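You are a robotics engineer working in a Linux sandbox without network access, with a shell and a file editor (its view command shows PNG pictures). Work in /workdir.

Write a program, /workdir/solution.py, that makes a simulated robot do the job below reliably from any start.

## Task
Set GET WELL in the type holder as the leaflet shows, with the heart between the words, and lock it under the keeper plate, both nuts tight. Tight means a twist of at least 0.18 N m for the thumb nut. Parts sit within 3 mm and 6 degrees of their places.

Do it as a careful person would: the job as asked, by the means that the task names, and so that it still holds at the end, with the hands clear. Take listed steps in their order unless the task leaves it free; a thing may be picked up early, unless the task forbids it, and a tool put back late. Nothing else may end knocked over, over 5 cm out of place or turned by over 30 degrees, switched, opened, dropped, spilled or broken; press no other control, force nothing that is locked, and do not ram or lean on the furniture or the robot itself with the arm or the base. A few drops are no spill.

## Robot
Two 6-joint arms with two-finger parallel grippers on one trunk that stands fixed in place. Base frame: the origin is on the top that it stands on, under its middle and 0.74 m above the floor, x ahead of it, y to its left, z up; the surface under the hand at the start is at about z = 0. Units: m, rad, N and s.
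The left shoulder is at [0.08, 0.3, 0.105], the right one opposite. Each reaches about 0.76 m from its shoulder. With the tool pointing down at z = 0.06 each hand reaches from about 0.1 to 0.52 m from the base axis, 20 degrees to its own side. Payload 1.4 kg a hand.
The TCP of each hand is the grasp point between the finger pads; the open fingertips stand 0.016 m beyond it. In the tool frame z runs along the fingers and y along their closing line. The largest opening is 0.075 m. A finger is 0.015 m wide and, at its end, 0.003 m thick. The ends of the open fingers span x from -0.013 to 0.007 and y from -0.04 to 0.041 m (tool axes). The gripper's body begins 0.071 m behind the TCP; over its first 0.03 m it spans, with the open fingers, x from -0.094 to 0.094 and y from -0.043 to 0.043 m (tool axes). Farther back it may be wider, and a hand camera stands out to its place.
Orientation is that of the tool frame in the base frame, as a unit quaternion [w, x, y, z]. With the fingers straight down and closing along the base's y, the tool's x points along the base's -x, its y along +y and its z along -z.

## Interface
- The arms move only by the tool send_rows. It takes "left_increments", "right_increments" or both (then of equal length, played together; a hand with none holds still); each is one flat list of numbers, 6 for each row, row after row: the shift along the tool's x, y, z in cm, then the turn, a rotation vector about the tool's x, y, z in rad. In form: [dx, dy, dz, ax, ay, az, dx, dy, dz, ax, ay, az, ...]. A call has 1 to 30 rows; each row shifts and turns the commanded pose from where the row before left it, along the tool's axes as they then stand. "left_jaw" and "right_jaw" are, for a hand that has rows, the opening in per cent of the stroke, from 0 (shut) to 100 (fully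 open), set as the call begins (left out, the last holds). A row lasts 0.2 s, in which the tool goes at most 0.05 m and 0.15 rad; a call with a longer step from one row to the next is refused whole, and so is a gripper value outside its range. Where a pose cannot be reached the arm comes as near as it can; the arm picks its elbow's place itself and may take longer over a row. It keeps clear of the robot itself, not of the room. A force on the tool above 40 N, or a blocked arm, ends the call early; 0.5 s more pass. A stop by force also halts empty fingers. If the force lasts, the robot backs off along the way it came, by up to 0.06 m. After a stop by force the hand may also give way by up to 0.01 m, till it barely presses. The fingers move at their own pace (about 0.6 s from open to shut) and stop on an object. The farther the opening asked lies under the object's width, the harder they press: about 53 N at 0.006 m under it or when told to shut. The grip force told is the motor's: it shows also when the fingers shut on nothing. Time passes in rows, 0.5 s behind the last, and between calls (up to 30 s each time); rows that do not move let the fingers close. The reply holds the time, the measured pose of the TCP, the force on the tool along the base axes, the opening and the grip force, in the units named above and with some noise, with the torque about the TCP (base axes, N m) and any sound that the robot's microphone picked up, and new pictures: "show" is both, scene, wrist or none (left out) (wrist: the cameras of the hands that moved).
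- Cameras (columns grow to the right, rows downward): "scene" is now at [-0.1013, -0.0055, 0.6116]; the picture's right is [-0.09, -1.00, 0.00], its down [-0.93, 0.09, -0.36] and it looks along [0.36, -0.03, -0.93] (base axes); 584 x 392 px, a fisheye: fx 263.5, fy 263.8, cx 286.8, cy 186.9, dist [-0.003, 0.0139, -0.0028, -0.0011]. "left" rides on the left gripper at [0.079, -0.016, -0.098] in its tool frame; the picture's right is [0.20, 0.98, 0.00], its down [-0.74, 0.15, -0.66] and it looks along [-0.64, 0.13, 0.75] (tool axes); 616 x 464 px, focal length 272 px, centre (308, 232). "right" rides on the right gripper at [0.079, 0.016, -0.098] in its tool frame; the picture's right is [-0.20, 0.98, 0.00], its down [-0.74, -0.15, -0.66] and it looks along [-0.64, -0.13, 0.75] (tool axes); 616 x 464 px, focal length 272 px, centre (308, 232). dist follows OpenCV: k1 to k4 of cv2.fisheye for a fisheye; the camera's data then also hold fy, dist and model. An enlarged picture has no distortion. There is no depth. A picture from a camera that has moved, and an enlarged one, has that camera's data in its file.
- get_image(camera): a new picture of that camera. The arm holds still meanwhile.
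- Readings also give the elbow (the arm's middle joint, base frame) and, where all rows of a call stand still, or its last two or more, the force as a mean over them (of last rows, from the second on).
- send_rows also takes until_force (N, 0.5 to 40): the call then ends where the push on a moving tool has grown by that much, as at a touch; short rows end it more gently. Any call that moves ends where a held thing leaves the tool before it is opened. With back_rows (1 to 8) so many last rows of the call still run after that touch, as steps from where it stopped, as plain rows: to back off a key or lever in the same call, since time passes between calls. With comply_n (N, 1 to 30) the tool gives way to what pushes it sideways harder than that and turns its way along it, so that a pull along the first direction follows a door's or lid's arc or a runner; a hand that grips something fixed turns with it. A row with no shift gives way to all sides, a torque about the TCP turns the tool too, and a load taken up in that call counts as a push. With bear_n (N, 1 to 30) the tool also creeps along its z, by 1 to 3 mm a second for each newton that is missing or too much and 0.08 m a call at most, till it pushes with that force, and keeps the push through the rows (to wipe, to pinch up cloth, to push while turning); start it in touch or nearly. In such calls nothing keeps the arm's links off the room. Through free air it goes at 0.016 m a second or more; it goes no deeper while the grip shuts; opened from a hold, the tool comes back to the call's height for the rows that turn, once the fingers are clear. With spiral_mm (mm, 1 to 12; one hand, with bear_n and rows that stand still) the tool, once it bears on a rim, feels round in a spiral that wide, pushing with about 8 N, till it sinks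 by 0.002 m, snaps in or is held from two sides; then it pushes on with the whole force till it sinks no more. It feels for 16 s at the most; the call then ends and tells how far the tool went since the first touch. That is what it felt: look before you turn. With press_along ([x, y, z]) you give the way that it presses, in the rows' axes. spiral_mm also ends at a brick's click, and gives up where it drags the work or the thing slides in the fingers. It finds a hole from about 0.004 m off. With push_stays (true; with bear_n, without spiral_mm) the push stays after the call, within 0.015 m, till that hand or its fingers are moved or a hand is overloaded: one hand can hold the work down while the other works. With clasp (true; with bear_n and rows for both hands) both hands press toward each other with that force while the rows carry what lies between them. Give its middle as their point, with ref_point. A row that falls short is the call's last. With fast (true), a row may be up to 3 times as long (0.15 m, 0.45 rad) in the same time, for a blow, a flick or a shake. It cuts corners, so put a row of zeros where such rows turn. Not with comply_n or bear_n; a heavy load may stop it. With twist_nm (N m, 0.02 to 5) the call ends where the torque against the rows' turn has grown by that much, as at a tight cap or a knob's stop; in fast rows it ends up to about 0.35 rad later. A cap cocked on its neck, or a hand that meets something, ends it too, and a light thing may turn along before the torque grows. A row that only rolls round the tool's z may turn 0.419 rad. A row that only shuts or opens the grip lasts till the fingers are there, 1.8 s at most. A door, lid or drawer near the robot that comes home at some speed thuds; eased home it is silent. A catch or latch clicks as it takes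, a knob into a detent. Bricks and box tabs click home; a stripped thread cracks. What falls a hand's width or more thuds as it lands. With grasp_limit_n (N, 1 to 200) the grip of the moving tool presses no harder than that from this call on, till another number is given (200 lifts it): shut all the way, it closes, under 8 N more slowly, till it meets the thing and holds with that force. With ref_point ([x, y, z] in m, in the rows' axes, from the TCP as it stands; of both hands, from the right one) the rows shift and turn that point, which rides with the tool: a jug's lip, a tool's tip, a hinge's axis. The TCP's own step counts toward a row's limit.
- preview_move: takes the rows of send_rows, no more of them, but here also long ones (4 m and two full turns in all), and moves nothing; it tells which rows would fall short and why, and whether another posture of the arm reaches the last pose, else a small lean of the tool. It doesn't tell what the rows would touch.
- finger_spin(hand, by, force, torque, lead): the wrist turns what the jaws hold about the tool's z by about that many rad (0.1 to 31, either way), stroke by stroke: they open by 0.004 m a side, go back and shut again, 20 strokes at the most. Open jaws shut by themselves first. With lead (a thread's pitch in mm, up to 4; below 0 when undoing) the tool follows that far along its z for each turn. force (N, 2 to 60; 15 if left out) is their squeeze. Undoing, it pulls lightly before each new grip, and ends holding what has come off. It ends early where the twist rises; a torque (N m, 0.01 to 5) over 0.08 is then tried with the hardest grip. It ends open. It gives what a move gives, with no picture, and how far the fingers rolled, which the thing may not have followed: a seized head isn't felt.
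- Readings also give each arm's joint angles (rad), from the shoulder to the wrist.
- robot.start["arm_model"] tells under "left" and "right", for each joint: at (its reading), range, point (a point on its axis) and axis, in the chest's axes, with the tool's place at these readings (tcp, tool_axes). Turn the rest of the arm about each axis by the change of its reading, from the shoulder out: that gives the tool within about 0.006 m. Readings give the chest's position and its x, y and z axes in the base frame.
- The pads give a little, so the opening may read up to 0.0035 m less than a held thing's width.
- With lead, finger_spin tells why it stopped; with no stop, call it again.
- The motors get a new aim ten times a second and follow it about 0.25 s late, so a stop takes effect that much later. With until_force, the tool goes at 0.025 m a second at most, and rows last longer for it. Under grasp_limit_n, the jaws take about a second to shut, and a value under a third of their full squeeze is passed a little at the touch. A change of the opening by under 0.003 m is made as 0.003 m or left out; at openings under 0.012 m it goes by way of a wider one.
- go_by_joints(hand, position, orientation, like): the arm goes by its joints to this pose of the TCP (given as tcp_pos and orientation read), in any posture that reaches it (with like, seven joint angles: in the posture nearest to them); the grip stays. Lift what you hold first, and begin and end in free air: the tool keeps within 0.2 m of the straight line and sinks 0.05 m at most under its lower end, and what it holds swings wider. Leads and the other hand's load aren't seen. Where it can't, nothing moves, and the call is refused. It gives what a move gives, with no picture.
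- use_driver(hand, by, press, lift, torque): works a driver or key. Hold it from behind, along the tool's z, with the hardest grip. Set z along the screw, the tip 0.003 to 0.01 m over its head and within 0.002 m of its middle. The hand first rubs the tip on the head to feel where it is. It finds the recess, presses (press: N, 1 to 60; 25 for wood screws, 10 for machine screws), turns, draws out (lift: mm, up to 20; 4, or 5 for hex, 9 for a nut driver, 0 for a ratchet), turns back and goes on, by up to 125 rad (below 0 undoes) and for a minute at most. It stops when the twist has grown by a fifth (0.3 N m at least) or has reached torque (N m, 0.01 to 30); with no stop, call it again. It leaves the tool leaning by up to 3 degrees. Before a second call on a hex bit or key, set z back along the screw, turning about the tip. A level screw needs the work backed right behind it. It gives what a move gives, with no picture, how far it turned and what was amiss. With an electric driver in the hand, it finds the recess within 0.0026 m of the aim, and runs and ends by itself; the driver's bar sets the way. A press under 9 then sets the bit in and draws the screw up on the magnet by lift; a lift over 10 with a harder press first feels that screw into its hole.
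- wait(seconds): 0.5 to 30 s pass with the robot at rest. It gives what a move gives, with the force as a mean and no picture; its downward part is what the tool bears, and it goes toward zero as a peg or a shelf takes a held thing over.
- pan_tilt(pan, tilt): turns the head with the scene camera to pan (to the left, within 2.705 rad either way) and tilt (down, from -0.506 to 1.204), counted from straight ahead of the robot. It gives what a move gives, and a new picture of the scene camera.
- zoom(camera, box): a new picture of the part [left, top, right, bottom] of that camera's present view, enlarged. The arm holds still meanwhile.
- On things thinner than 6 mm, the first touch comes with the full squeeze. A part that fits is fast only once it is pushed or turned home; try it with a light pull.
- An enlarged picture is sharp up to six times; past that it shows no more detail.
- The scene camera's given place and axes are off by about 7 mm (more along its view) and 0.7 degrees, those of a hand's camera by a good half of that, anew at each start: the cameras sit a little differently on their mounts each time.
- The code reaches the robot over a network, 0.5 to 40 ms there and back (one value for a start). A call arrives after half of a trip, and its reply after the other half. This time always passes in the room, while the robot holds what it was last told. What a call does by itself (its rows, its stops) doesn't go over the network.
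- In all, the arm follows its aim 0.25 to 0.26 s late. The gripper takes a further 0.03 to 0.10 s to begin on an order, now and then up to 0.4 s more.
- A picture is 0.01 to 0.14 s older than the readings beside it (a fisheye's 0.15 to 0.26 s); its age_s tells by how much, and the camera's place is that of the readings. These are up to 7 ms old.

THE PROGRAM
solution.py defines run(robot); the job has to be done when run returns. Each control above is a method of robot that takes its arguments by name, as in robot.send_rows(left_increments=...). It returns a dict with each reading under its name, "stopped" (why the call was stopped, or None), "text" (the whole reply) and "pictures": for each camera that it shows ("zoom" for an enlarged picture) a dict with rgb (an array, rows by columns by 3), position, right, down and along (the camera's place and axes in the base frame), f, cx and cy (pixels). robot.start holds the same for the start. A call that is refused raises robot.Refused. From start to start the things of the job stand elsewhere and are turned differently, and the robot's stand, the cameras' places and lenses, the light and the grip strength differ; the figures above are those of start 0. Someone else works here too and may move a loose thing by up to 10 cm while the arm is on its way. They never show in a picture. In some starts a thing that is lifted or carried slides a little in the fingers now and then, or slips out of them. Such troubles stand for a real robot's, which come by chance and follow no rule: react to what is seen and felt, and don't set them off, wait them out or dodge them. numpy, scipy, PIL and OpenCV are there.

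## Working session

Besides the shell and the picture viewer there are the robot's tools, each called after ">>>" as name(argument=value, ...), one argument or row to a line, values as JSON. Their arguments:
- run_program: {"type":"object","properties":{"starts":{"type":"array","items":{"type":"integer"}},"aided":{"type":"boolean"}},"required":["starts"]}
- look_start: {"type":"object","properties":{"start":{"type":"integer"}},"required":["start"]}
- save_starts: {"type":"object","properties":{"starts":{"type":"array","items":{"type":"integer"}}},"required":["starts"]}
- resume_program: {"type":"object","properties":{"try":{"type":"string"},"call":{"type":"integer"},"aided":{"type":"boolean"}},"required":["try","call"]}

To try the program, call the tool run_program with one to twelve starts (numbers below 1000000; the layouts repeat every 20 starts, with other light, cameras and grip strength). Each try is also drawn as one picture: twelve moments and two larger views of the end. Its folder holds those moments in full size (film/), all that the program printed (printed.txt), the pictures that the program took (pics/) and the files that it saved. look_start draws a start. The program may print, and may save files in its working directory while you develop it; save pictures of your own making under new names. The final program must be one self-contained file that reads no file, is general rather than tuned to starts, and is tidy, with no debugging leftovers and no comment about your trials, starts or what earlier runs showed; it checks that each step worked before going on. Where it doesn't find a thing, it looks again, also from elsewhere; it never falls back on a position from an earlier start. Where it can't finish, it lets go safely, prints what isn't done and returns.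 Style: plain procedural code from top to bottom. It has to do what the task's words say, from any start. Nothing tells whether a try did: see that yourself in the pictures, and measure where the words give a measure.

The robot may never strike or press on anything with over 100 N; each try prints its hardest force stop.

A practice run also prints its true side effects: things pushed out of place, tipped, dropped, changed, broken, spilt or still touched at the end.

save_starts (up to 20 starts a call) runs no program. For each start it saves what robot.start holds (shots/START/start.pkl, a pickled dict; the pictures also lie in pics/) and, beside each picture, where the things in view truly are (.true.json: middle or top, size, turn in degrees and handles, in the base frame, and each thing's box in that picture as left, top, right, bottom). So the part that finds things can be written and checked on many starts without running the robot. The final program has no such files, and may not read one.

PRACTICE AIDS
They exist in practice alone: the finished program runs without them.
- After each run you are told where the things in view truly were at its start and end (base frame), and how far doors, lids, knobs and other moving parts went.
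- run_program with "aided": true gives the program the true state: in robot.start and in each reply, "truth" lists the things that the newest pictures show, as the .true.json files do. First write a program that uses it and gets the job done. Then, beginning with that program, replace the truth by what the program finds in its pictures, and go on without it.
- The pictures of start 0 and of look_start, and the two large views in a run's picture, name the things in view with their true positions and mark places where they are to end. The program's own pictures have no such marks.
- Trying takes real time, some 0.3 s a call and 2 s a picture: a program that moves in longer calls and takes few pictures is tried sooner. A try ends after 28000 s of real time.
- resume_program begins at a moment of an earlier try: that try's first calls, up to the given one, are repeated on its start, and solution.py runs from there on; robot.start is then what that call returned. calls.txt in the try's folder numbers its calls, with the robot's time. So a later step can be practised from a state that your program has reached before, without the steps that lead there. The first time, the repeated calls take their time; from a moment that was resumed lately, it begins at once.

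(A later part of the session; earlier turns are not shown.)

```bash
cd /workdir && cat src/c_vision.py src/d_find.py
```

```text
# ---------------------------------------------------------------- pictures

def camera_pose(picture):
    left, _, right = np.linalg.svd(np.c_[picture["right"], picture["down"], picture["along"]])
    pose = shift(1000 * np.array(picture["position"]))
    pose[:3, :3] = left @ right
    return pose


def make_view(picture):
    """A pinhole picture with its camera's pose, a smoothed copy for edges and its level of grain."""
    rgb = np.ascontiguousarray(picture["rgb"][..., :3], np.uint8)
    soft = cv2.GaussianBlur(np.sqrt(rgb.astype(np.float32) + 4), (0, 0), 0.7)
    grain = float(np.median(length(soft[::3, 1::2][:, :200] - soft[::3, ::2][:, :200])))
    return {"rgb": rgb, "soft": soft, "grain": max(0.06, grain), "f": float(picture["f"]),
            "centre": np.array([picture["cx"], picture["cy"]]) - 0.5, "pose": camera_pose(picture)}


def project(view, points):
    seen = apply(inverse(view["pose"]), points)
    return seen[..., :2] / np.maximum(seen[..., 2:], 1.0) * view["f"] + view["centre"]


def camera_rays(view, pixels):
    flat = (np.asarray(pixels, float) - view["centre"]) / view["f"]
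    return np.concatenate([flat, np.ones_like(flat[..., :1])], -1)


def on_level(view, pixels, height):
    """Where the rays through the pixels meet a level plane."""
    rays = camera_rays(view, pixels) @ view["pose"][:3, :3].T
    eye = view["pose"][:3, 3]
    return eye + rays * (height - eye[2]) / np.minimum(rays[..., 2:], -1e-3)


def in_picture(view, pixels, margin=4):
    rows, columns = view["rgb"].shape[:2]
    return ((pixels > margin) & (pixels < np.array([columns, rows]) - 1 - margin)).all(-1)


def sample(image, pixels):
    pixels = np.asarray(pixels, np.float32)
    return cv2.remap(image, pixels[..., 0], pixels[..., 1], cv2.INTER_LINEAR, borderMode=cv2.BORDER_REPLICATE)


def flat_picture(view, image, pose, half_x, half_y, step):
    """The image as it lies on the x-y plane of a pose, with x to the right and y upward."""
    x, y = np.meshgrid(np.arange(step / 2 - half_x, half_x, step), np.arange(half_y - step / 2, -half_y, -step))
    return sample(image, project(view, apply(pose, np.stack([x, y, 0 * x], -1))))


def outline_mask(view, solids):
    mask = np.zeros(view["rgb"].shape[:2], np.uint8)
    for corners in solids:
        hull = cv2.convexHull(np.round(8 * np.clip(project(view, corners), -4000, 4000)).astype(np.int32))
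        cv2.fillConvexPoly(mask, hull, 1, shift=3)
    return mask > 0


def colours(view, blur=1.0):
    """Red, green and blue, smoothed and kept above zero."""
    return np.moveaxis(cv2.GaussianBlur(view["rgb"].astype(np.float32), (0, 0), blur) + 3, -1, 0)


def mat_mask(view):
    red, green, blue = colours(view, 1.5)
    return (green > 1.16 * red) & (blue > 0.62 * green) & (blue < 1.08 * green)


def pieces(mask, least):
    """The pixels of each connected piece of a mask that has at least so many."""
    count, labels, stats, _ = cv2.connectedComponentsWithStats(mask.astype(np.uint8))
    return [np.argwhere(labels == k)[:, ::-1].astype(float) for k in range(1, count) if stats[k, 4] >= least]


# ---------------------------------------------------------------- the camera's pose from the mat's grid

def grid_lines(view):
    """Points on the mat's thin bright lines, and the lines' directions there."""
    scale = float(np.clip(0.6 + view["f"] / 600, 1.0, 2.6))
    size = 2 * round(2 * scale) + 1
    on_mat = cv2.erode(mat_mask(view).astype(np.uint8), np.ones((size, size), np.uint8), borderValue=0) > 0
    if on_mat.sum() < 2000:
        return np.zeros((0, 2)), np.zeros((0, 2))
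    grey = cv2.GaussianBlur(np.log(view["rgb"].astype(np.float32).sum(2) + 20), (0, 0), scale)
    slope_y, slope_x = np.gradient(grey)
    xx, yy = (cv2.Sobel(grey, cv2.CV_32F, dx, dy, ksize=1) for dx, dy in ((2, 0), (0, 2)))
    xy = np.gradient(slope_x, axis=0)
    even, odd = (cv2.GaussianBlur(part, (0, 0), 1.5 * scale) for part in (xx - yy, 2 * xy))
    angle, strength = 0.5 * np.arctan2(-odd, -even), np.hypot(even, odd)
    nx, ny = np.cos(angle), np.sin(angle)
    bend = xx * nx * nx + 2 * xy * nx * ny + yy * ny * ny
    offset = -(slope_x * nx + slope_y * ny) / np.minimum(bend, -1e-9)
    crest = on_mat & (np.abs(offset * nx) <= 0.5) & (np.abs(offset * ny) <= 0.5) & (-bend > 0.6 * strength)
    crest &= strength > 2 * np.percentile(strength[on_mat], 40)
    y, x = np.nonzero(crest)
    keep = slice(None, None, len(x) // 4000 + 1)
    return np.c_[x + (offset * nx)[crest], y + (offset * ny)[crest]][keep], np.c_[-ny[crest], nx[crest]][keep]


def grid_pose(view, guess):
    """The camera's pose in the grid's frame, true in x and y up to whole squares; None if the grid is unclear."""
    pixels, directions = grid_lines(view)
    if len(pixels) < 300:
        return None
    rays, axes = camera_rays(view, pixels), guess[:3, :3]
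    planes = unit(np.cross(rays, np.c_[directions, np.zeros(len(rays))]))
    for width in (0.15, 0.1, 0.06, 0.04, 0.03, 0.03):
        normals = planes @ axes.T
        along = (np.abs(normals[:, 1]) < np.abs(normals[:, 0])).astype(int)
        miss, slopes = normals[np.arange(len(along)), along], np.cross(normals, np.eye(3)[along])
        weighted = slopes.T / (1 + (miss / width) ** 2) ** 2
        axes = turn(np.linalg.solve(weighted @ slopes + np.eye(3), -weighted @ miss))[:3, :3] @ axes
    keep = (np.abs(miss) < 0.12) & (unit(rays @ axes.T)[:, 2] < -0.35)
    rays, across = rays[keep], 1 - along[keep]
    if np.bincount(across, minlength=2).min() < 80:
        return None
    each, ways = np.arange(len(rays)), rays @ axes.T
    spans = -ways[each, across] / ways[:, 2]
    heights = guess[2, 3] - MAT_TOP + np.arange(-20, 20, 0.5)
    waves = np.exp(2j * np.pi * np.outer(heights, spans) / GRID) * unit(ways)[:, 2] ** 2
    sums = np.array([waves[:, across == axis].sum(1) for axis in (0, 1)])
    best = np.abs(sums).sum(0).argmax()
    eye = np.r_[-np.angle(sums[:, best]) * GRID / (2 * np.pi), heights[best]]
    for width in (3, 2, 1, 0.7, 0.5, 0.3, 0.3, 0.3):
        ways = rays @ axes.T
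        spans = -ways[each, across] / ways[:, 2]
        slopes = np.c_[np.eye(2)[across], spans] * (-eye[2] / ways[:, 2:])
        blur = length((slopes @ axes)[:, :2]) / 120
        miss = wrap(eye[across] + eye[2] * spans, GRID) / blur
        slopes = np.c_[np.eye(2)[across], spans, np.cross(ways, slopes)] / blur[:, None]
        weighted = slopes.T / (1 + (miss / width) ** 2) ** 2
        step = np.linalg.solve(weighted @ slopes + 1e-6 * np.eye(6), -weighted @ miss)
        eye, axes = eye + step[:3], turn(step[3:])[:3, :3] @ axes
    spread = np.sqrt(np.diag(np.linalg.inv(weighted @ slopes + 1e-6 * np.eye(6))))
    pose = shift(eye + Z * MAT_TOP)
    pose[:3, :3] = axes
    clear = (np.abs(miss) < 0.4).mean() > 0.66 and spread[3:].max() < 0.01
    return pose if clear and length(difference(pose, guess)[3:]) < 15 * DEGREE else None


# ---------------------------------------------------------------- fitting a thing's edges to a picture

def placed(pose, edges):
    result = (edges.reshape(-1, 4, 3) @ pose[:3, :3].T).reshape(-1, 12)
    result[:, :3] += pose[:3, 3]
    return result


def hidden(view, points, solids):
    """Which points lie behind any of the convex solids."""
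    result = np.zeros(len(points), bool)
    ways = unit(view["pose"][:3, 3] - points)
    for corners in solids:
        faces = ConvexHull(corners).equations
        rates = ways @ faces[:, :3].T
        meets = -(points @ faces[:, :3].T + faces[:, 3]) / np.where(np.abs(rates) < 1e-9, 1e-9, rates)
        enter, leave = np.where(rates < 0, meets, -1e9).max(1), np.where(rates >= 0, meets, 1e9).min(1)
        result |= (enter < leave) & (leave > 0.3)
    return result


def visible_edges(view, shape, pose, others=()):
    edges = placed(pose, shape["edges"])
    ways = unit(view["pose"][:3, 3] - edges[:, :3])
    keep = np.maximum((ways * edges[:, 6:9]).sum(1), (ways * edges[:, 9:]).sum(1)) > 0.1
    keep &= in_picture(view, project(view, edges[:, :3]))
    keep[keep] = ~hidden(view, edges[keep, :3], [apply(pose, core) for core in shape["cores"]] + list(others))
    return shape["edges"][keep]


def nearest_edges(view, edges, width):
    """For each point of placed edges: the normal in the picture, the way to an edge there and that edge's weight."""
    pixels = project(view, edges[:, :3])
    along = unit(project(view, edges[:, :3] + 0.1 * edges[:, 3:6]) - pixels)
    normals = np.c_[-along[:, 1], along[:, 0]]
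    offsets = np.arange(-int(3 * width) - 2.5, int(3 * width) + 2.6, 0.5)
    lines = pixels[:, None] + offsets[:, None] * normals[:, None]
    profiles = sum(sample(view["soft"], lines + k * along[:, None]) for k in range(-2, 3)) / 5
    steps = length(profiles[:, 2:] - profiles[:, :-2])
    before, peak, after = steps[:, :-2], steps[:, 1:-1], steps[:, 2:]
    places = offsets[2:-2] + 0.25 * np.clip((before - after) / np.minimum(before - 2 * peak + after, -1e-6), -2, 2)
    strength = np.clip(np.where((peak > before) & (peak >= after), peak, 0) / view["grain"] - 1.1, 0, 4)
    best = (np.arange(len(edges)), (strength ** 0.7 * np.exp(-0.5 * (places / width) ** 2)).argmax(1))
    return normals, places[best], np.minimum(strength[best] / 2.5, 1)


def fit_edges(view, shape, pose, spread, reach=1.0, others=(), about=None):
    """Moves a shape from pose onto the edges within reach in the picture; gives its pose and how well it matches.

    spread tells how far the shape may lie from the pose `about` along and about each base axis.
    """
    about = pose if about is None else about
    firmness = np.diag(1 / np.square(spread, dtype=float))
    eye, axes = view["pose"][:3, 3], view["pose"][:3, :3]
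    first = max(1.0, reach * view["f"] / length(pose[:3, 3] - eye))
    for count, width in enumerate(np.geomspace(first, 0.8, 8)):
        if count % 3 == 0:
            shown = visible_edges(view, shape, pose, others)
        if len(shown) < 12:
            return pose, 0.0
        edges = placed(pose, shown)
        normals, miss, weights = nearest_edges(view, edges, width)
        seen = (edges[:, :3] - eye) @ axes
        slopes = np.c_[normals, -(normals * seen[:, :2]).sum(1) / seen[:, 2]] * view["f"] / seen[:, 2:] @ axes.T
        slopes = np.c_[slopes, np.cross(edges[:, :3] - pose[:3, 3], slopes)]
        weighted = slopes.T * weights / (1 + (miss / width) ** 2) ** 2 * min(1, 200 / len(miss)) / width ** 2
        pull = weighted @ miss + firmness @ difference(about, pose)
        pose = nudged(pose, np.linalg.solve(weighted @ slopes + firmness, pull))
    _, miss, weights = nearest_edges(view, placed(pose, shown), 1.0)
    return pose, float(np.mean(weights * np.exp(-0.5 * miss ** 2)))


def search_edges(view, shape, pose, spread, shifts, angles=(0,), others=(), tries=5):
    """Tries a shape at all the shifts and turns about z, fits the likeliest places and gives the best fit."""
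    shown = visible_edges(view, shape, pose, others)
    if len(shown) < 12:
        return pose, 0.0
    shown = shown[::len(shown) // 300 + 1]
    gap = np.sort(length(shifts - shifts[0]))[1]
    size = int(0.5 * gap * view["f"] / length(pose[:3, 3] - view["pose"][:3, 3]) + 0.5) * 2 + 1
    down, across = np.gradient(cv2.GaussianBlur(view["soft"], (0, 0), 1.0), axis=(0, 1))
    maps = []
    for angle in np.arange(8) * np.pi / 8:
        ahead = length(across * np.cos(angle) + down * np.sin(angle))
        aside = length(down * np.cos(angle) - across * np.sin(angle))
        strength = np.tanh(np.maximum(ahead - 1.5 * aside, 0) / (2 * view["grain"])).astype(np.float32)
        maps.append(cv2.blur(cv2.dilate(strength, np.ones((size, size), np.uint8)), (size, size)))
    maps = np.pad(maps, ((0, 0), (1, 1), (1, 1)), constant_values=0.25)
    scores = []
    for angle in angles:
        edges = placed(nudged(pose, np.r_[0, 0, 0, Z * angle]), shown)
        along = project(view, edges[:, :3] + 0.1 * edges[:, 3:6]) - project(view, edges[:, :3])
        kinds = np.round(np.arctan2(along[:, 0], -along[:, 1]) * 8 / np.pi).astype(int) % 8
        pixels = np.clip(project(view, edges[:, :3] + shifts[:, None]) + 1.5, 0, np.array(maps.shape[:0:-1]) - 1)
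        scores.append(maps[kinds, pixels[..., 1].astype(int), pixels[..., 0].astype(int)].mean(1))
    scores, fits = np.array(scores), []
    for _ in range(tries):
        angle, place = np.unravel_index(scores.argmax(), scores.shape)
        start = nudged(pose, np.r_[shifts[place], Z * angles[angle]])
        fits.append(fit_edges(view, shape, start, spread, 0.7 * gap, others, pose))
        scores[:, length(shifts - shifts[place]) < 1.6 * gap] = 0
    return max(fits, key=lambda fit: fit[1])


def lattice(gap, *reaches):
    """Shifts a gap apart, within a reach along each of x, y and z."""
    return np.array(list(itertools.product(*[np.arange(-(r // gap), r // gap + 1) * gap for r in reaches])), float)


# ---------------------------------------------------------------- finding the things in a picture

def resting_turns():
    """The ways in which a block may rest: upright, leaning on the mat's edge, or fallen over."""
    groups = [[np.eye(4)]]
    groups.append([turn(tilt * DEGREE * np.array([np.cos(a), np.sin(a), 0]))
                   for tilt in (14, 28) for a in np.arange(6) * np.pi / 6])
    groups.append([turn(Y * np.pi / 2)])
    groups.append([turn(X * np.pi / 2), turn(X * 107 * DEGREE)])
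    groups.append([turn(X * np.pi)])
    spins = np.array([turn(Z * a) for a in np.arange(0, 360, 4) * DEGREE])
    return [(spins[:, None] @ np.array(group)).reshape(-1, 4, 4) for group in groups]


RESTING_TURNS = resting_turns()
BLOCK_CORNERS = np.vstack([box(8, 13, 1, 12.2), box(7.9, 8.9, 24, 24)[::2]])
NUT_CORNERS = np.vstack([drum(14, 9, NUT_HEIGHT, 24), drum(8, 0, 9)])
BLOCK_MIDDLE = Z * 12
SIGN_STEP, MAP_STEP = 0.4, 2.0
SIGNS = sign_masks(SIGN_STEP)


def brass_mask(view):
    red, green, blue = colours(view)
    yellow = np.log(np.maximum(green, 0.75 * red) / blue)
    return (yellow > np.clip(np.median(yellow), 0, 0.3) + 0.33) & (red > 0.6 * green)


def brass_pieces(view):
    """The pixels of each patch of brass that is about as large as a block."""
    found = []
    scale = view["f"] / view["pose"][2, 3]
    size = np.ones((max(2, round(0.6 * scale)),) * 2, np.uint8)
    mask = cv2.morphologyEx(brass_mask(view).astype(np.uint8), cv2.MORPH_OPEN, size)
    for pixels in pieces(cv2.morphologyEx(mask, cv2.MORPH_CLOSE, np.ones((round(1.5 * scale),) * 2, np.uint8)), 40):
        spot = on_level(view, pixels.mean(0), 17)
        width = max(cv2.minAreaRect(pixels.astype(np.float32))[1]) * length(spot - view["pose"][:3, 3]) / view["f"]
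        if 16 < width < 50 and in_picture(view, pixels, 0).all():
            found.append(pixels)
    return found


def outline_guesses(view, pixels, turns, count):
    """The block poses, out of the given turns, whose outlines are most like a patch of pixels."""
    ways = np.c_[np.cos(np.arange(24) * np.pi / 12), np.sin(np.arange(24) * np.pi / 12)]
    corners = (BLOCK_CORNERS - BLOCK_MIDDLE) @ turns[:, :3, :3].transpose(0, 2, 1)
    heights, middle = MAT_TOP / 2 + 1 - corners[..., 2].min(1, keepdims=True), pixels.mean(0, keepdims=True)
    outlines = (project(view, corners + on_level(view, middle, heights)[:, None]) @ ways.T).max(1)
    miss = (pixels @ ways.T).max(0) - outlines
    offsets = miss @ ways / 12
    errors = (miss - offsets @ ways.T).std(1)
    poses = turns.copy()
    poses[:, :3, 3] = on_level(view, middle + offsets, heights) - turns[:, :3, :3] @ BLOCK_MIDDLE
    guesses = []
    for _ in range(count):
        guesses.append(poses[errors.argmin()])
        alike = (np.abs(poses[:, :3, 0] @ guesses[-1][:3, 0]) > 0.97) & (poses[:, :3, 2] @ guesses[-1][:3, 2] > 0.97)
        errors[alike] = np.inf
    return guesses


def read_sign(view, pose):
    """The sign on a block's face, how well it matches, and the block's pose turned to the sign's top."""
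    face = pose @ shift(Z * (BLOCK_TOP + 0.4))
    if unit(view["pose"][:3, 3] - face[:3, 3]) @ face[:3, 2] < 0.3:
        return None, 0.0, pose
    green = np.log(colours(view, 0.6)[1])
    darkness = -flat_picture(view, green, face, 8, 9, SIGN_STEP)
    blur = max(1.0, 0.9 * length(face[:3, 3] - view["pose"][:3, 3]) / view["f"] / SIGN_STEP)
    matches = []
    for name, mask in SIGNS.items():
        pattern = cv2.GaussianBlur(mask.astype(np.float32), (0, 0), blur)[3:-3, 2:-2]
        for half_turns in (0, 1):
            match = cv2.matchTemplate(darkness, np.rot90(pattern, 2 * half_turns).copy(), cv2.TM_CCOEFF_NORMED).max()
            matches.append((float(match), name, half_turns))
    match, name, half_turns = max(matches)
    return (name, match, pose @ turn(Z * np.pi * half_turns)) if match > 0.62 else (None, 0.0, pose)


def overlap(view, pixels, corners):
    """How much of a patch and of the outline of some corners is common to both."""
    patch, outline = np.zeros(view["rgb"].shape[:2], np.uint8), outline_mask(view, [corners])
    cv2.fillConvexPoly(patch, cv2.convexHull(pixels.astype(np.int32)), 1)
    return (outline & (patch > 0)).sum() / (outline | (patch > 0)).sum()


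def fit_block(view, pixels, others=()):
    """The block that a patch of brass shows, in whatever way it rests."""
    fits = []
    for turns, count, sway, bonus in zip(RESTING_TURNS, (2, 5, 2, 2, 2), (0.015, 0.15, 0.05, 0.08, 0.03), (0.06, 0, 0, 0, 0)):
        for guess in outline_guesses(view, pixels, turns, count):
            pose, score = fit_edges(view, BLOCK, guess, [4, 4, 3, sway, sway, 0.15], 1.3, others)
            sign, match, pose = read_sign(view, pose)
            merit = score + overlap(view, pixels, apply(pose, BLOCK_CORNERS)) + 0.4 * match + bonus
            fits.append({"kind": "block", "pose": pose, "sign": sign, "match": match, "merit": merit})
        if max(fit["merit"] for fit in fits) > 2.0:
            break
    return max(fits, key=lambda fit: fit["merit"])


def dark_pieces(view, others=()):
    """The pixels of each dark grey patch that is about as large as a nut."""
    red, green, blue = colours(view, 1.5)
    scale = view["f"] / view["pose"][2, 3]
    grey = (green < 1.16 * red) & (blue < 1.5 * red) & (red < 1.35 * blue) & ~outline_mask(view, others)
    found = []
    for limit in (60, 105):
        size = np.ones((max(3, round(3 * scale)),) * 2, np.uint8)
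        for pixels in pieces(cv2.morphologyEx((grey & (green < limit)).astype(np.uint8), cv2.MORPH_OPEN, size), 40):
            seen = unit(camera_rays(view, pixels.mean(0)))[2]
            distance = length(on_level(view, pixels.mean(0), 17) - view["pose"][:3, 3]) * seen ** 1.5
            widths = np.array(cv2.minAreaRect(pixels.astype(np.float32))[1]) * distance / view["f"]
            if widths.min() > 16 and 24 < widths.max() < 44 and in_picture(view, pixels, 0).all():
                found.append(pixels)
    return found


def fit_nut(view, pixels, others=()):
    """The nut that a dark patch shows."""
    guess = shift(on_level(view, pixels.mean(0), 17) - Z * 13)
    pose, score = search_edges(view, NUT, guess, [5, 5, 4, 0.02, 0.02, 1e-3], lattice(1.5, 6, 6, 0), (0,), others, 3)
    merit = score + 2 * overlap(view, pixels, apply(pose, NUT_CORNERS)) - 0.7
    return {"kind": "nut", "pose": pose, "sign": None, "match": 0.0, "merit": merit}


def things_in(view, others=(), near=None):
    """The blocks and nuts that a picture shows, all or those about a point."""
    patches = [(fit_block, pixels) for pixels in brass_pieces(view)]
    patches += [(fit_nut, pixels) for pixels in dark_pieces(view, others)]
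    fits = [fit(view, pixels, others) for fit, pixels in patches
            if near is None or length(on_level(view, pixels.mean(0), near[2]) - near) < 40]
    return [fit for fit in fits if fit["merit"] > 1.3 and abs(fit["pose"][2, 3] - 15) < 35]


def top_view(views, level):
    """The pictures joined into one of a level plane, as a camera would see it from far above."""
    top = {"f": 1e5 / MAP_STEP, "centre": np.array([279.5, 159.5]),
           "pose": standing(280, -140, 1e5 + level, np.pi / 2) @ DOWNWARD, "rgb": np.zeros((320, 560, 3), np.uint8)}
    points = on_level(top, np.dstack(np.meshgrid(np.arange(560), np.arange(320))), level)
    best = np.ones(points.shape[:2])
    for view in views:
        pixels = project(view, points)
        off_centre = np.abs(2 * pixels / view["rgb"].shape[1::-1] - 1).max(-1)
        top["rgb"][off_centre < best] = sample(view["rgb"], pixels)[off_centre < best]
        best = np.minimum(best, off_centre)
    return top


def find_bar(top, mask, level, size, widest):
    """The pose of the long piece of a mask that is nearest to a size, with its y away from the robot; or None."""
    bars = []
    for pixels in pieces(cv2.morphologyEx(mask.astype(np.uint8), cv2.MORPH_CLOSE, np.ones((3, 3), np.uint8)), 60):
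        middle, sides, angle = cv2.minAreaRect(on_level(top, pixels, level)[:, :2].astype(np.float32))
        angle = wrap(angle * DEGREE + (np.pi / 2 if sides[1] > sides[0] else 0) + np.pi / 2, np.pi) - np.pi / 2
        if abs(max(sides) - size) < 0.25 * size and min(sides) < widest:
            bars.append((abs(max(sides) - size), standing(*middle, level, angle)))
    return min(bars, key=lambda bar: bar[0])[1] if bars else None


def find_holder_and_plate(views):
    """Where the scene's pictures show the holder, by its red stripe, and the blue plate; None for what they don't."""
    top = top_view(views, HOLDER_TOP)
    red, green, blue = colours(top, 0.5)
    stripe = find_bar(top, (red > 1.45 * green) & (red > 1.35 * blue), HOLDER_TOP, 180, 14)
    plate = find_bar(top, (blue > 1.5 * red) & (blue > 1.25 * green), REST_TOP + PLATE_THICKNESS, 236, 65)
    return {"holder": None if stripe is None else stripe @ shift(Y * 32.5),
            "plate": None if plate is None else plate @ shift(-Z * PLATE_THICKNESS)}
```

```bash
cd /workdir && cat src/e_arm.py src/f_survey.py
```

```text
# ---------------------------------------------------------------- the arms

ARM_BASES = {"right": np.array([60.0, -300, 0]), "left": np.array([60.0, 300, 0])}
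SHOULDER_AT, UPPER_ARM, FOREARM, WRIST = np.array([20.0, 0, 105]), 264.0, np.array([245.0, 0, 60]), 74.0
TOOL_OFFSET = np.array([44.0, 0, 166.2])
JOINT_LOW, JOINT_HIGH = np.array([[-2.4, -1.4, 0.35, -1.47, -1.45, -1.98], [2.4, 1.9, 2.95, 1.47, 1.45, 1.98]])
JOINT_FRICTION = np.array([6, 15, 14, 10, 10, 11]) * 1e-3
STROKE, TRAVEL_HEIGHT = 75.0, 95.0
HAND_BODY = box(42, 60, -130, -66) - X * 28
HAND_POINTS = box(25, 20, 0, 0)[::2] + Z * FINGERTIP


def tool_at(arm, joints):
    """The tool's pose for swing, shoulder, elbow, wrist pitch, wrist side and roll."""
    swing, shoulder, elbow, pitch, side, roll = joints
    return (shift(arm["base"]) @ turn(Z * swing) @ shift(SHOULDER_AT) @ turn(Y * shoulder) @ shift(Z * UPPER_ARM)
            @ turn(Y * (elbow - np.pi / 2)) @ shift(FOREARM) @ turn(Y * (pitch - np.pi / 2)) @ shift(-Z * WRIST)
            @ turn(X * side) @ turn(Z * roll) @ DOWNWARD @ shift(TOOL_OFFSET))


def polar(arm, pose):
    """A tool pose as swing, the wrist's distance from the arm's base, the tool's height, lean, side lean and roll."""
    wrist = apply(pose, -TOOL_OFFSET) - arm["base"]
    swing = np.arctan2(wrist[1], wrist[0])
    axes = turn(-Z * swing) @ pose @ DOWNWARD
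    return np.array([swing, length(wrist[:2]), pose[2, 3], np.arctan2(axes[0, 2], axes[2, 2]),
                     -np.arcsin(np.clip(axes[1, 2], -1, 1)), np.arctan2(axes[1, 0], axes[1, 1])])


def from_polar(arm, place):
    swing, distance, height, lean, side, roll = place
    pose = (shift(arm["base"]) @ turn(Z * swing) @ shift(X * distance) @ turn(Y * lean) @ turn(X * side)
            @ turn(Z * roll) @ DOWNWARD @ shift(TOOL_OFFSET))
    pose[2, 3] = height
    return pose


def joints_for(arm, pose):
    """The joint angles for a tool pose; beyond its reach the arm comes out stretched."""
    swing, distance, _, lean, side, roll = polar(arm, pose)
    ahead = distance - SHOULDER_AT[0] + WRIST * np.sin(lean)
    up = apply(pose, -TOOL_OFFSET)[2] - SHOULDER_AT[2] + WRIST * np.cos(lean)
    span, forearm = np.hypot(ahead, up), length(FOREARM)
    at_shoulder = np.arccos(np.clip((UPPER_ARM ** 2 + span ** 2 - forearm ** 2) / (2 * UPPER_ARM * span), -1, 1))
    at_elbow = np.arccos(np.clip((UPPER_ARM ** 2 + forearm ** 2 - span ** 2) / (2 * UPPER_ARM * forearm), -1, 1))
    shoulder, elbow = np.arctan2(ahead, up) - at_shoulder, np.pi - at_elbow + np.arctan2(FOREARM[2], FOREARM[0])
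    return np.array([swing, shoulder, elbow, lean + np.pi - shoulder - elbow, side, roll])


def joint_room(arm, pose):
    """How far the tightest joint is from its limit at a pose."""
    joints = joints_for(arm, pose) - arm["errors"]
    return min((joints - JOINT_LOW).min(), (JOINT_HIGH - joints).min())


def read_pose(reading, name):
    w, x, y, z = reading[name + "_orientation"]
    pose = shift(1000 * np.array(reading[name + "_tcp_pos"]))
    pose[:3, :3] = Rotation.from_quat([x, y, z, w]).as_matrix()
    return pose


def make_arm(robot, name):
    """An arm's state. Its joints truly stand at their readings plus errors, and trail their aims by lag."""
    tool, view = read_pose(robot.start, name), make_view(robot.start["pictures"][name])
    lens = {"f": view["f"], "centre": view["centre"], "size": np.array(view["rgb"].shape[1::-1])}
    return {"robot": robot, "name": name, "base": ARM_BASES[name], "reading": robot.start, "command": tool,
            "mount": inverse(tool) @ view["pose"], "lens": lens, "grid": None,
            "offsets": np.zeros(6), "errors": np.zeros(6), "lag": np.array([-JOINT_FRICTION, JOINT_FRICTION]),
            "in_step": False, "parked": False, "load": None}


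def joints_now(arm):
    return joints_for(arm, read_pose(arm["reading"], arm["name"]))


def tool_now(arm):
    return tool_at(arm, joints_now(arm) + arm["errors"])


def gap_now(arm):
    return 1000 * arm["reading"][arm["name"] + "_finger_gap"]


def rows_through(start, poses, longest=45.0, widest=0.14):
    """The rows that lead the commanded pose from start through the poses."""
    rows = []
    for pose in poses:
        step = difference(pose, start)
        count = int(max(length(step[:3]) / longest, length(step[3:]) / widest)) + 1
        for _ in range(count):
            rows.append(np.r_[step[:3] @ start[:3, :3] / 10, step[3:] @ start[:3, :3]] / count)
            start = nudged(start, step / count)
    return np.array(rows).reshape(-1, 6)


def send(arm, aims, rest=1, gap=None, **options):
    """Runs the arm through joint aims and lets it rest for some rows; raises if it does not get through."""
    name, poses = arm["name"], [tool_at(arm, aim) for aim in aims]
    rows = np.vstack([rows_through(arm["command"], poses), np.zeros((rest, 6))])
    if gap is not None:
        options[name + "_jaw"] = float(np.clip(100 * gap / STROKE, 0, 100))
    arm["parked"] = False
    for part in np.array_split(rows, (len(rows) + 29) // 30):
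        arm["reading"] = arm["robot"].send_rows(**{name + "_increments": part.ravel().tolist()}, **options)
        trouble = arm["reading"]["stopped"] or ("out of reach" if "out of reach" in arm["reading"]["text"] else None)
        if trouble:
            arm["command"], arm["in_step"] = read_pose(arm["reading"], name), False
            raise RuntimeError(f"the {name} arm stopped: {trouble}")
    arm["command"] = poses[-1] if poses else arm["command"]


def get_in_step(arm):
    """Makes the commanded pose known again, by a move that sets it outright. Needs free air."""
    name, reading = arm["name"], arm["reading"]
    arm["command"] = read_pose(reading, name)
    arm["reading"] = arm["robot"].go_by_joints(hand=name, position=reading[name + "_tcp_pos"],
                                               orientation=reading[name + "_orientation"],
                                               like=reading[name + "_joint angles"])
    arm["in_step"] = True


def follow(arm, poses, share=1.0, learn=True, **options):
    """Moves the tool through the poses, aiming each joint ahead by as much as its friction holds it back."""
    before, aim = joints_now(arm), joints_for(arm, arm["command"])
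    middle, half = arm["lag"].mean(0), (arm["lag"][1] - arm["lag"][0]) / 2
    aims, reached, ways = [], before, np.zeros(6)
    for pose in poses:
        goal = joints_for(arm, pose) - arm["errors"]
        moving = np.abs(goal - reached) > 0.001
        ways = np.where(moving, np.sign(goal - reached), ways)
        aim, reached = np.where(moving, goal + middle + share * half * ways, aim), np.where(moving, goal, reached)
        aims.append(aim)
    send(arm, aims, **options)
    if learn:
        after = joints_now(arm)
        for side, way in enumerate((-1, 1)):
            stuck = way * (after - before) < 0.0015
            known = (ways == way) & (~stuck | (way * (aim - after - arm["lag"][side]) > 0))
            arm["lag"][side] += known * np.where(stuck, 1.0, 0.6) * (aim - after - arm["lag"][side])
        width = np.clip(arm["lag"][1] - arm["lag"][0], 0.8 * JOINT_FRICTION, 3.5 * JOINT_FRICTION)
        arm["lag"] = np.clip(arm["lag"].mean(0), -0.04, 0.04) + np.outer([-0.5, 0.5], width)


def line(start, end, step=15.0):
    way = difference(end, start)
    count = int(max(length(way[:3]) / step, length(way[3:]) / 0.08)) + 1
    return [nudged(start, way * k / count) for k in range(1, count + 1)]


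def farthest(pose, other, points):
    """The most that any of the points differs between two poses."""
    return length(apply(pose, points) - apply(other, points)).max()


def move_to(arm, target, within=1.0, points=HAND_POINTS, **options):
    """Moves the tool straight through free air, and corrects it till the points of the tool are within bounds."""
    follow(arm, line(tool_now(arm), target), 0.8, **options)
    for _ in range(5):
        if farthest(tool_now(arm), target, points) < within:
            break
        follow(arm, [target])


def press_to(arm, target, step=3.0):
    """Moves the tool slowly toward a pose that it may not reach for what it meets; gives how far it stays above."""
    for pose in line(tool_now(arm), target, step):
        follow(arm, [pose], 0.9, learn=False)
    return tool_now(arm)[2, 3] - target[2, 3]


def route(arm, start, end):
    """Tool poses from start to end, clear above the things and well away from the arm's own base."""
    first, last = polar(arm, start), polar(arm, end)
    height = max(first[2], last[2], TRAVEL_HEIGHT)
    corners = [first, np.r_[first[:2], height, first[3:]], np.r_[first[0], max(first[1], 230), height, first[3:]],
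               np.r_[last[0], max(last[1], 230), height, last[3:]], np.r_[last[:2], height, last[3:]], last]
    poses = []
    for here, there in zip(corners, corners[1:]):
        way = np.abs(there - here)
        spin = abs((there - here)[[0, 5]].sum()) + way[3] + way[4]
        for share in np.linspace(0, 1, int(np.ceil(max((450 * way[0] + way[1] + way[2]) / 35, spin / 0.11))) + 1)[1:]:
            place = here + share * (there - here)
            while joint_room(arm, from_polar(arm, place)) < 0 and place[3] > there[3] - 0.6:
                place[3] -= 0.03
            poses.append(from_polar(arm, place if place[3] > there[3] - 0.6 else here + share * (there - here)))
    return poses or [end]


def clear_of_itself(arm, poses):
    """Asks the robot whether the arm can pass through the poses."""
    poses = poses[len(poses) % (len(poses) // 20 + 1)::len(poses) // 20 + 1] + poses[-1:]
    aims = [tool_at(arm, joints_for(arm, pose) - arm["errors"]) for pose in poses]
    rows = rows_through(arm["command"], aims, np.inf, np.inf)
    reply = arm["robot"].preview_move(**{arm["name"] + "_increments": rows.ravel().tolist()})
    return "fall short" not in reply["text"]


def travel(arm, target, **options):
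    arm["errors"] = arm["offsets"]
    follow(arm, route(arm, tool_now(arm), target), 0.8, rest=2, **options)


def park(arm):
    """Swings the arm aside, away from the other one."""
    travel(arm, from_polar(arm, [1.2 * np.sign(arm["base"][1]), 250, 160, 0, 0, 0]))
    arm["parked"] = True


def set_gap(arm, gap, **options):
    send(arm, [], rest=4, gap=gap, **options)
    return gap_now(arm)


# ---------------------------------------------------------------- the hand cameras

def look(arm):
    """A picture from the hand's camera. Where the mat's grid shows, it corrects the arm's errors at this place."""
    reply = arm["robot"].get_image(camera=arm["name"])
    view = make_view(reply["pictures"][arm["name"]])
    view["pose"] = tool_now(arm) @ arm["mount"]
    guess = inverse(arm["grid"]) @ view["pose"]
    seen = grid_pose(view, guess)
    if seen is not None:
        seen[:2, 3] = guess[:2, 3] + wrap(seen[:2, 3] - guess[:2, 3], GRID)
        if length(difference(seen, guess) / [9, 9, 7, 0.05, 0.05, 0.05]) < 1:
            view["pose"] = arm["grid"] @ seen
            arm["errors"] = joints_for(arm, view["pose"] @ inverse(arm["mount"])) - joints_now(arm)
    return view


def look_closely(arm, point, half_width):
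    """An enlarged picture from the hand's camera that takes in so much to either side of a point."""
    whole, size = {**arm["lens"], "pose": tool_now(arm) @ arm["mount"]}, arm["lens"]["size"]
    half = size / 2 * np.clip(2 * half_width * whole["f"] / length(point - whole["pose"][:3, 3]) / size[1], 0.17, 1)
    middle = np.clip(project(whole, point), half, size - half)
    reply = arm["robot"].zoom(camera=arm["name"], box=np.round(np.r_[middle - half, middle + half]).astype(int).tolist())
    view = make_view(reply["pictures"]["zoom"])
    view["pose"] = whole["pose"]
    return view


def hand_solids(arm):
    return [apply(tool_now(arm), corners) for corners in finger_shape(gap_now(arm))["solids"] + [HAND_BODY]]


def find_fingers(arm):
    """Corrects the camera's place on the hand by where it sees the open fingers; says whether it saw them."""
    view = {**look_closely(arm, apply(tool_now(arm), Z * 2), 42), "pose": arm["mount"]}
    spread = [6, 6, 6, 0.002, 0.002, 0.002]
    pose, score = search_edges(view, finger_shape(gap_now(arm)), np.eye(4), spread, lattice(1.5, 12, 12, 12), tries=12)
    if score > 0.6:
        arm["mount"] = inverse(pose) @ arm["mount"]
    return score > 0.6


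def fit_arm(arm, sightings):
    """Finds the joints' offsets, the camera's turn on its mount and the grid's place from sightings of the grid."""
    def unpack(values):
        return np.r_[0, values[:5]], turn(values[5:8]) @ arm["mount"], standing(*values[8:10], 0, values[10])

    def gaps(values):
        offsets, mount, grid = unpack(values)
        return np.array([difference(inverse(grid) @ tool_at(arm, joints + offsets) @ mount, seen)
                         for joints, seen in sightings])

    def misfit(values, sideways):
        found = gaps(values)
        found[:, :2] = sideways * wrap(found[:, :2], GRID)
        doubts = [0.015, 0.015, 0.025, 0.03, 0.035, 0.006, 0.006, 0.006]
        return np.r_[(found / [1.3, 1.3, 1, 0.006, 0.006, 0.006]).ravel(), values[:8] / doubts]

    def solve(values, sideways):
        return least_squares(misfit, values, args=(sideways,), loss="soft_l1", x_scale="jac", max_nfev=12)

    level, fits = solve(np.zeros(11), 0).x, []
    for roll in np.arange(-0.09, 0.1, 0.03):
        values = level + roll * np.isin(np.arange(11), (4, 10))
        values[8:10] += np.angle(np.exp(2j * np.pi * gaps(values)[:, :2] / GRID).sum(0)) * GRID / (2 * np.pi)
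        fits.append(solve(values, 1))
    arm["offsets"], arm["mount"], arm["grid"] = unpack(min(fits, key=lambda fit: fit.cost).x)
    arm["errors"] = arm["offsets"]


def calibrate(arm):
    """Learns how far the arm and its camera truly are from their readings, by looking at the mat from several poses."""
    get_in_step(arm)
    inward = -np.sign(arm["base"][1])
    places = [(0.3, 330, 115, 0, 0, 0.3), (0.5, 400, 110, -0.3, 0, -0.9), (0.85, 390, 110, -0.1, 0, 0),
              (0.9, 290, 115, 0, 0.25, 0.7), (0.6, 330, 110, 0, 0, 1.5), (0.35, 240, 130, -0.1, -0.2, 0.8),
              (0.75, 240, 110, 0, 0, -0.3), (0.7, 350, 150, -0.3, 0, 0.6), (1.0, 350, 105, 0, 0, -0.8),
              (0.15, 300, 120, 0, 0, 1.0)]
    sightings, fingers = [], False
    for place in places:
        travel(arm, from_polar(arm, np.array(place) * [inward, 1, 1, 1, inward, inward]), gap=STROKE)
        fingers = fingers or find_fingers(arm)
        view = make_view(arm["robot"].get_image(camera=arm["name"])["pictures"][arm["name"]])
        seen = grid_pose(view, tool_now(arm) @ arm["mount"])
        sightings += [] if seen is None else [(joints_now(arm), seen)]
        if fingers and len(sightings) >= 7:
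            break
    if not fingers or len(sightings) < 4:
        raise RuntimeError(f"the {arm['name']} camera does not show its fingers and the mat's grid")
    fit_arm(arm, sightings)


# ---------------------------------------------------------------- keeping track of the things

SHAPES = {"block": BLOCK, "nut": NUT, "plate": PLATE, "holder": HOLDER}
MIDDLES = {"block": BLOCK_MIDDLE, "nut": Z * 12, "plate": Z * 3, "holder": Z * 0}
SCAN_PLACES = [("right", (-0.75, 270, 165, 0.3, 0, -0.5)), ("right", (-1.55, 270, 165, 0.3, 0, 0.5)),
               ("right", (0.3, 270, 165, 0.3, 0, 0)), ("right", (-0.35, 340, 170, 0, 0, 0)),
               ("right", (0.9, 320, 170, 0, 0, 0)), ("left", (-0.3, 300, 170, 0.1, 0, 0))]


def middle_of(thing):
    return apply(thing["pose"], MIDDLES[thing["kind"]])


def solids_of(things):
    return [apply(thing["pose"], corners) for thing in things for corners in SHAPES[thing["kind"]]["solids"]]


def loose(world, kind):
    return [thing for thing in world["things"] if thing["kind"] == kind and thing["seat"] is None]


def forget(world, thing):
    world["things"] = [other for other in world["things"] if other is not thing]


def move_holder(world, pose):
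    """Notes the holder's pose, and that of all that sits in it."""
    world["holder"]["pose"] = pose
    for thing in world["things"]:
        if thing["seat"] is not None:
            thing["pose"] = pose @ thing["seat"]


def note(world, found, sure):
    """Adds a block or a nut to the known things, unless a better sighting of it is there; sure means seen from near."""
    found, middle = {**found, "sure": sure, "seat": None}, middle_of(found)
    on_holder = (np.abs(apply(inverse(world["holder"]["pose"]), middle)[:2]) < [135, 42]).all()
    if middle[0] > 570 or (on_holder and found["kind"] == "nut" and not sure):
        return
    for thing in world["things"]:
        if thing["kind"] == found["kind"] and length(middle_of(thing) - middle) < (12 if thing["seat"] is not None else 24):
            if thing["seat"] is None and (sure, found["merit"]) > (thing["sure"], thing["merit"]):
                thing.update(found)
            return
    world["things"].append(found)


def make_way(world, arm=None):
    """Parks every arm but the one that is to work."""
    for other in world["arms"].values():
        if other is not arm and not other["parked"]:
            park(other)


def survey(world):
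    """Looks over the whole table with the scene camera, part by part."""
    make_way(world)
    whole = world["robot"].pan_tilt(pan=0.0, tilt=1.1)["pictures"]["scene"]
    views = []
    for x, y in itertools.product((110, 390), (-560, -330, -100, 110, 300)):
        ray = apply(inverse(camera_pose(whole)), [x, y, 10])
        pixel = np.array([whole["cx"], whole["cy"]]) + whole["f"] * np.arctan2(length(ray[:2]), ray[2]) * unit(ray[:2])
        reply = world["robot"].zoom(camera="scene", box=np.round(np.r_[pixel - 56, pixel + 56]).astype(int).tolist())
        views.append(make_view(reply["pictures"]["zoom"]))
    for kind, pose in find_holder_and_plate(views).items():
        known = [thing for thing in world["things"] if thing["kind"] == kind]
        if pose is not None and not known:
            world["things"].append({"kind": kind, "pose": pose, "sign": None, "match": 0.0, "sure": False, "seat": None})
    holders = loose(world, "holder")
    if not holders:
        raise RuntimeError("the type holder is not to be seen")
    world["holder"] = holders[0]
    for view in views:
        for found in things_in(view):
            note(world, found, False)
    top = top_view(views, MAT_TOP)
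    room = cv2.distanceTransform(np.pad(mat_mask(top), 1).astype(np.uint8), cv2.DIST_L2, 5)[1:-1, 1:-1] * MAP_STEP
    world["spots"] = on_level(top, np.argwhere(room[::8, ::8] > 42)[:, ::-1] * 8.0, MAT_TOP)


def look_about(world, arm):
    """Looks closely at every block or nut in the hand camera's view that isn't known to be there."""
    view, others = look(arm), hand_solids(arm)
    for pixels in brass_pieces(view) + dark_pieces(view, others):
        spot = on_level(view, pixels.mean(0), 17)
        known = [middle_of(thing) for thing in world["things"] if thing["sure"] or thing["match"] > 0.85]
        if length(spot - view["pose"][:3, 3]) < 380 and all(length(spot - middle) > 24 for middle in known):
            for found in things_in(look_closely(arm, spot, 40), others, spot):
                note(world, found, found["merit"] > 1.9)


def scan(world, places):
    """Looks about from above with the hand cameras, where the scene camera may be kept from seeing."""
    for name, place in places:
        arm = world["arms"][name]
        make_way(world, arm)
        travel(arm, from_polar(arm, place))
        look_about(world, arm)


def fit_holder(world, arm, view, reach):
    """Finds the holder in a picture within a reach of where it was; says whether it is there."""
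    holder, others = world["holder"], hand_solids(arm)
    others += solids_of([thing for thing in world["things"] if thing["seat"] is not None or thing is arm["load"]])
    if reach > 5:
        pose, score = search_edges(view, HOLDER, holder["pose"], [20, 20, 1.5, 0.006, 0.006, 0.05],
                                   lattice(2.5, reach, reach, 0), np.arange(-2, 3) * DEGREE, others, 4)
    else:
        pose, score = fit_edges(view, HOLDER, holder["pose"], [3, 3, 1, 0.005, 0.005, 0.02], reach, others)
    if score > 0.4:
        move_holder(world, pose)
    return score > 0.4


def find_holder(world):
    """Finds the holder exactly, from where a hand camera sees the whole of it."""
    for _ in range(3):
        middle = middle_of(world["holder"])
        arm = min(world["arms"].values(), key=lambda arm: length(middle - arm["base"]) + 150 * (arm["name"] == "left"))
        make_way(world, arm)
        swing = np.arctan2(*(middle - arm["base"])[1::-1])
        travel(arm, from_polar(arm, [swing, min(length(middle - arm["base"]) + 55, 380), 150, -0.15, 0, -swing]))
        if fit_holder(world, arm, look(arm), 30):
            world["holder"]["sure"] = True
            return
        forget(world, world["holder"])
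        survey(world)
    raise RuntimeError("the type holder is not where the scene camera shows it")
```

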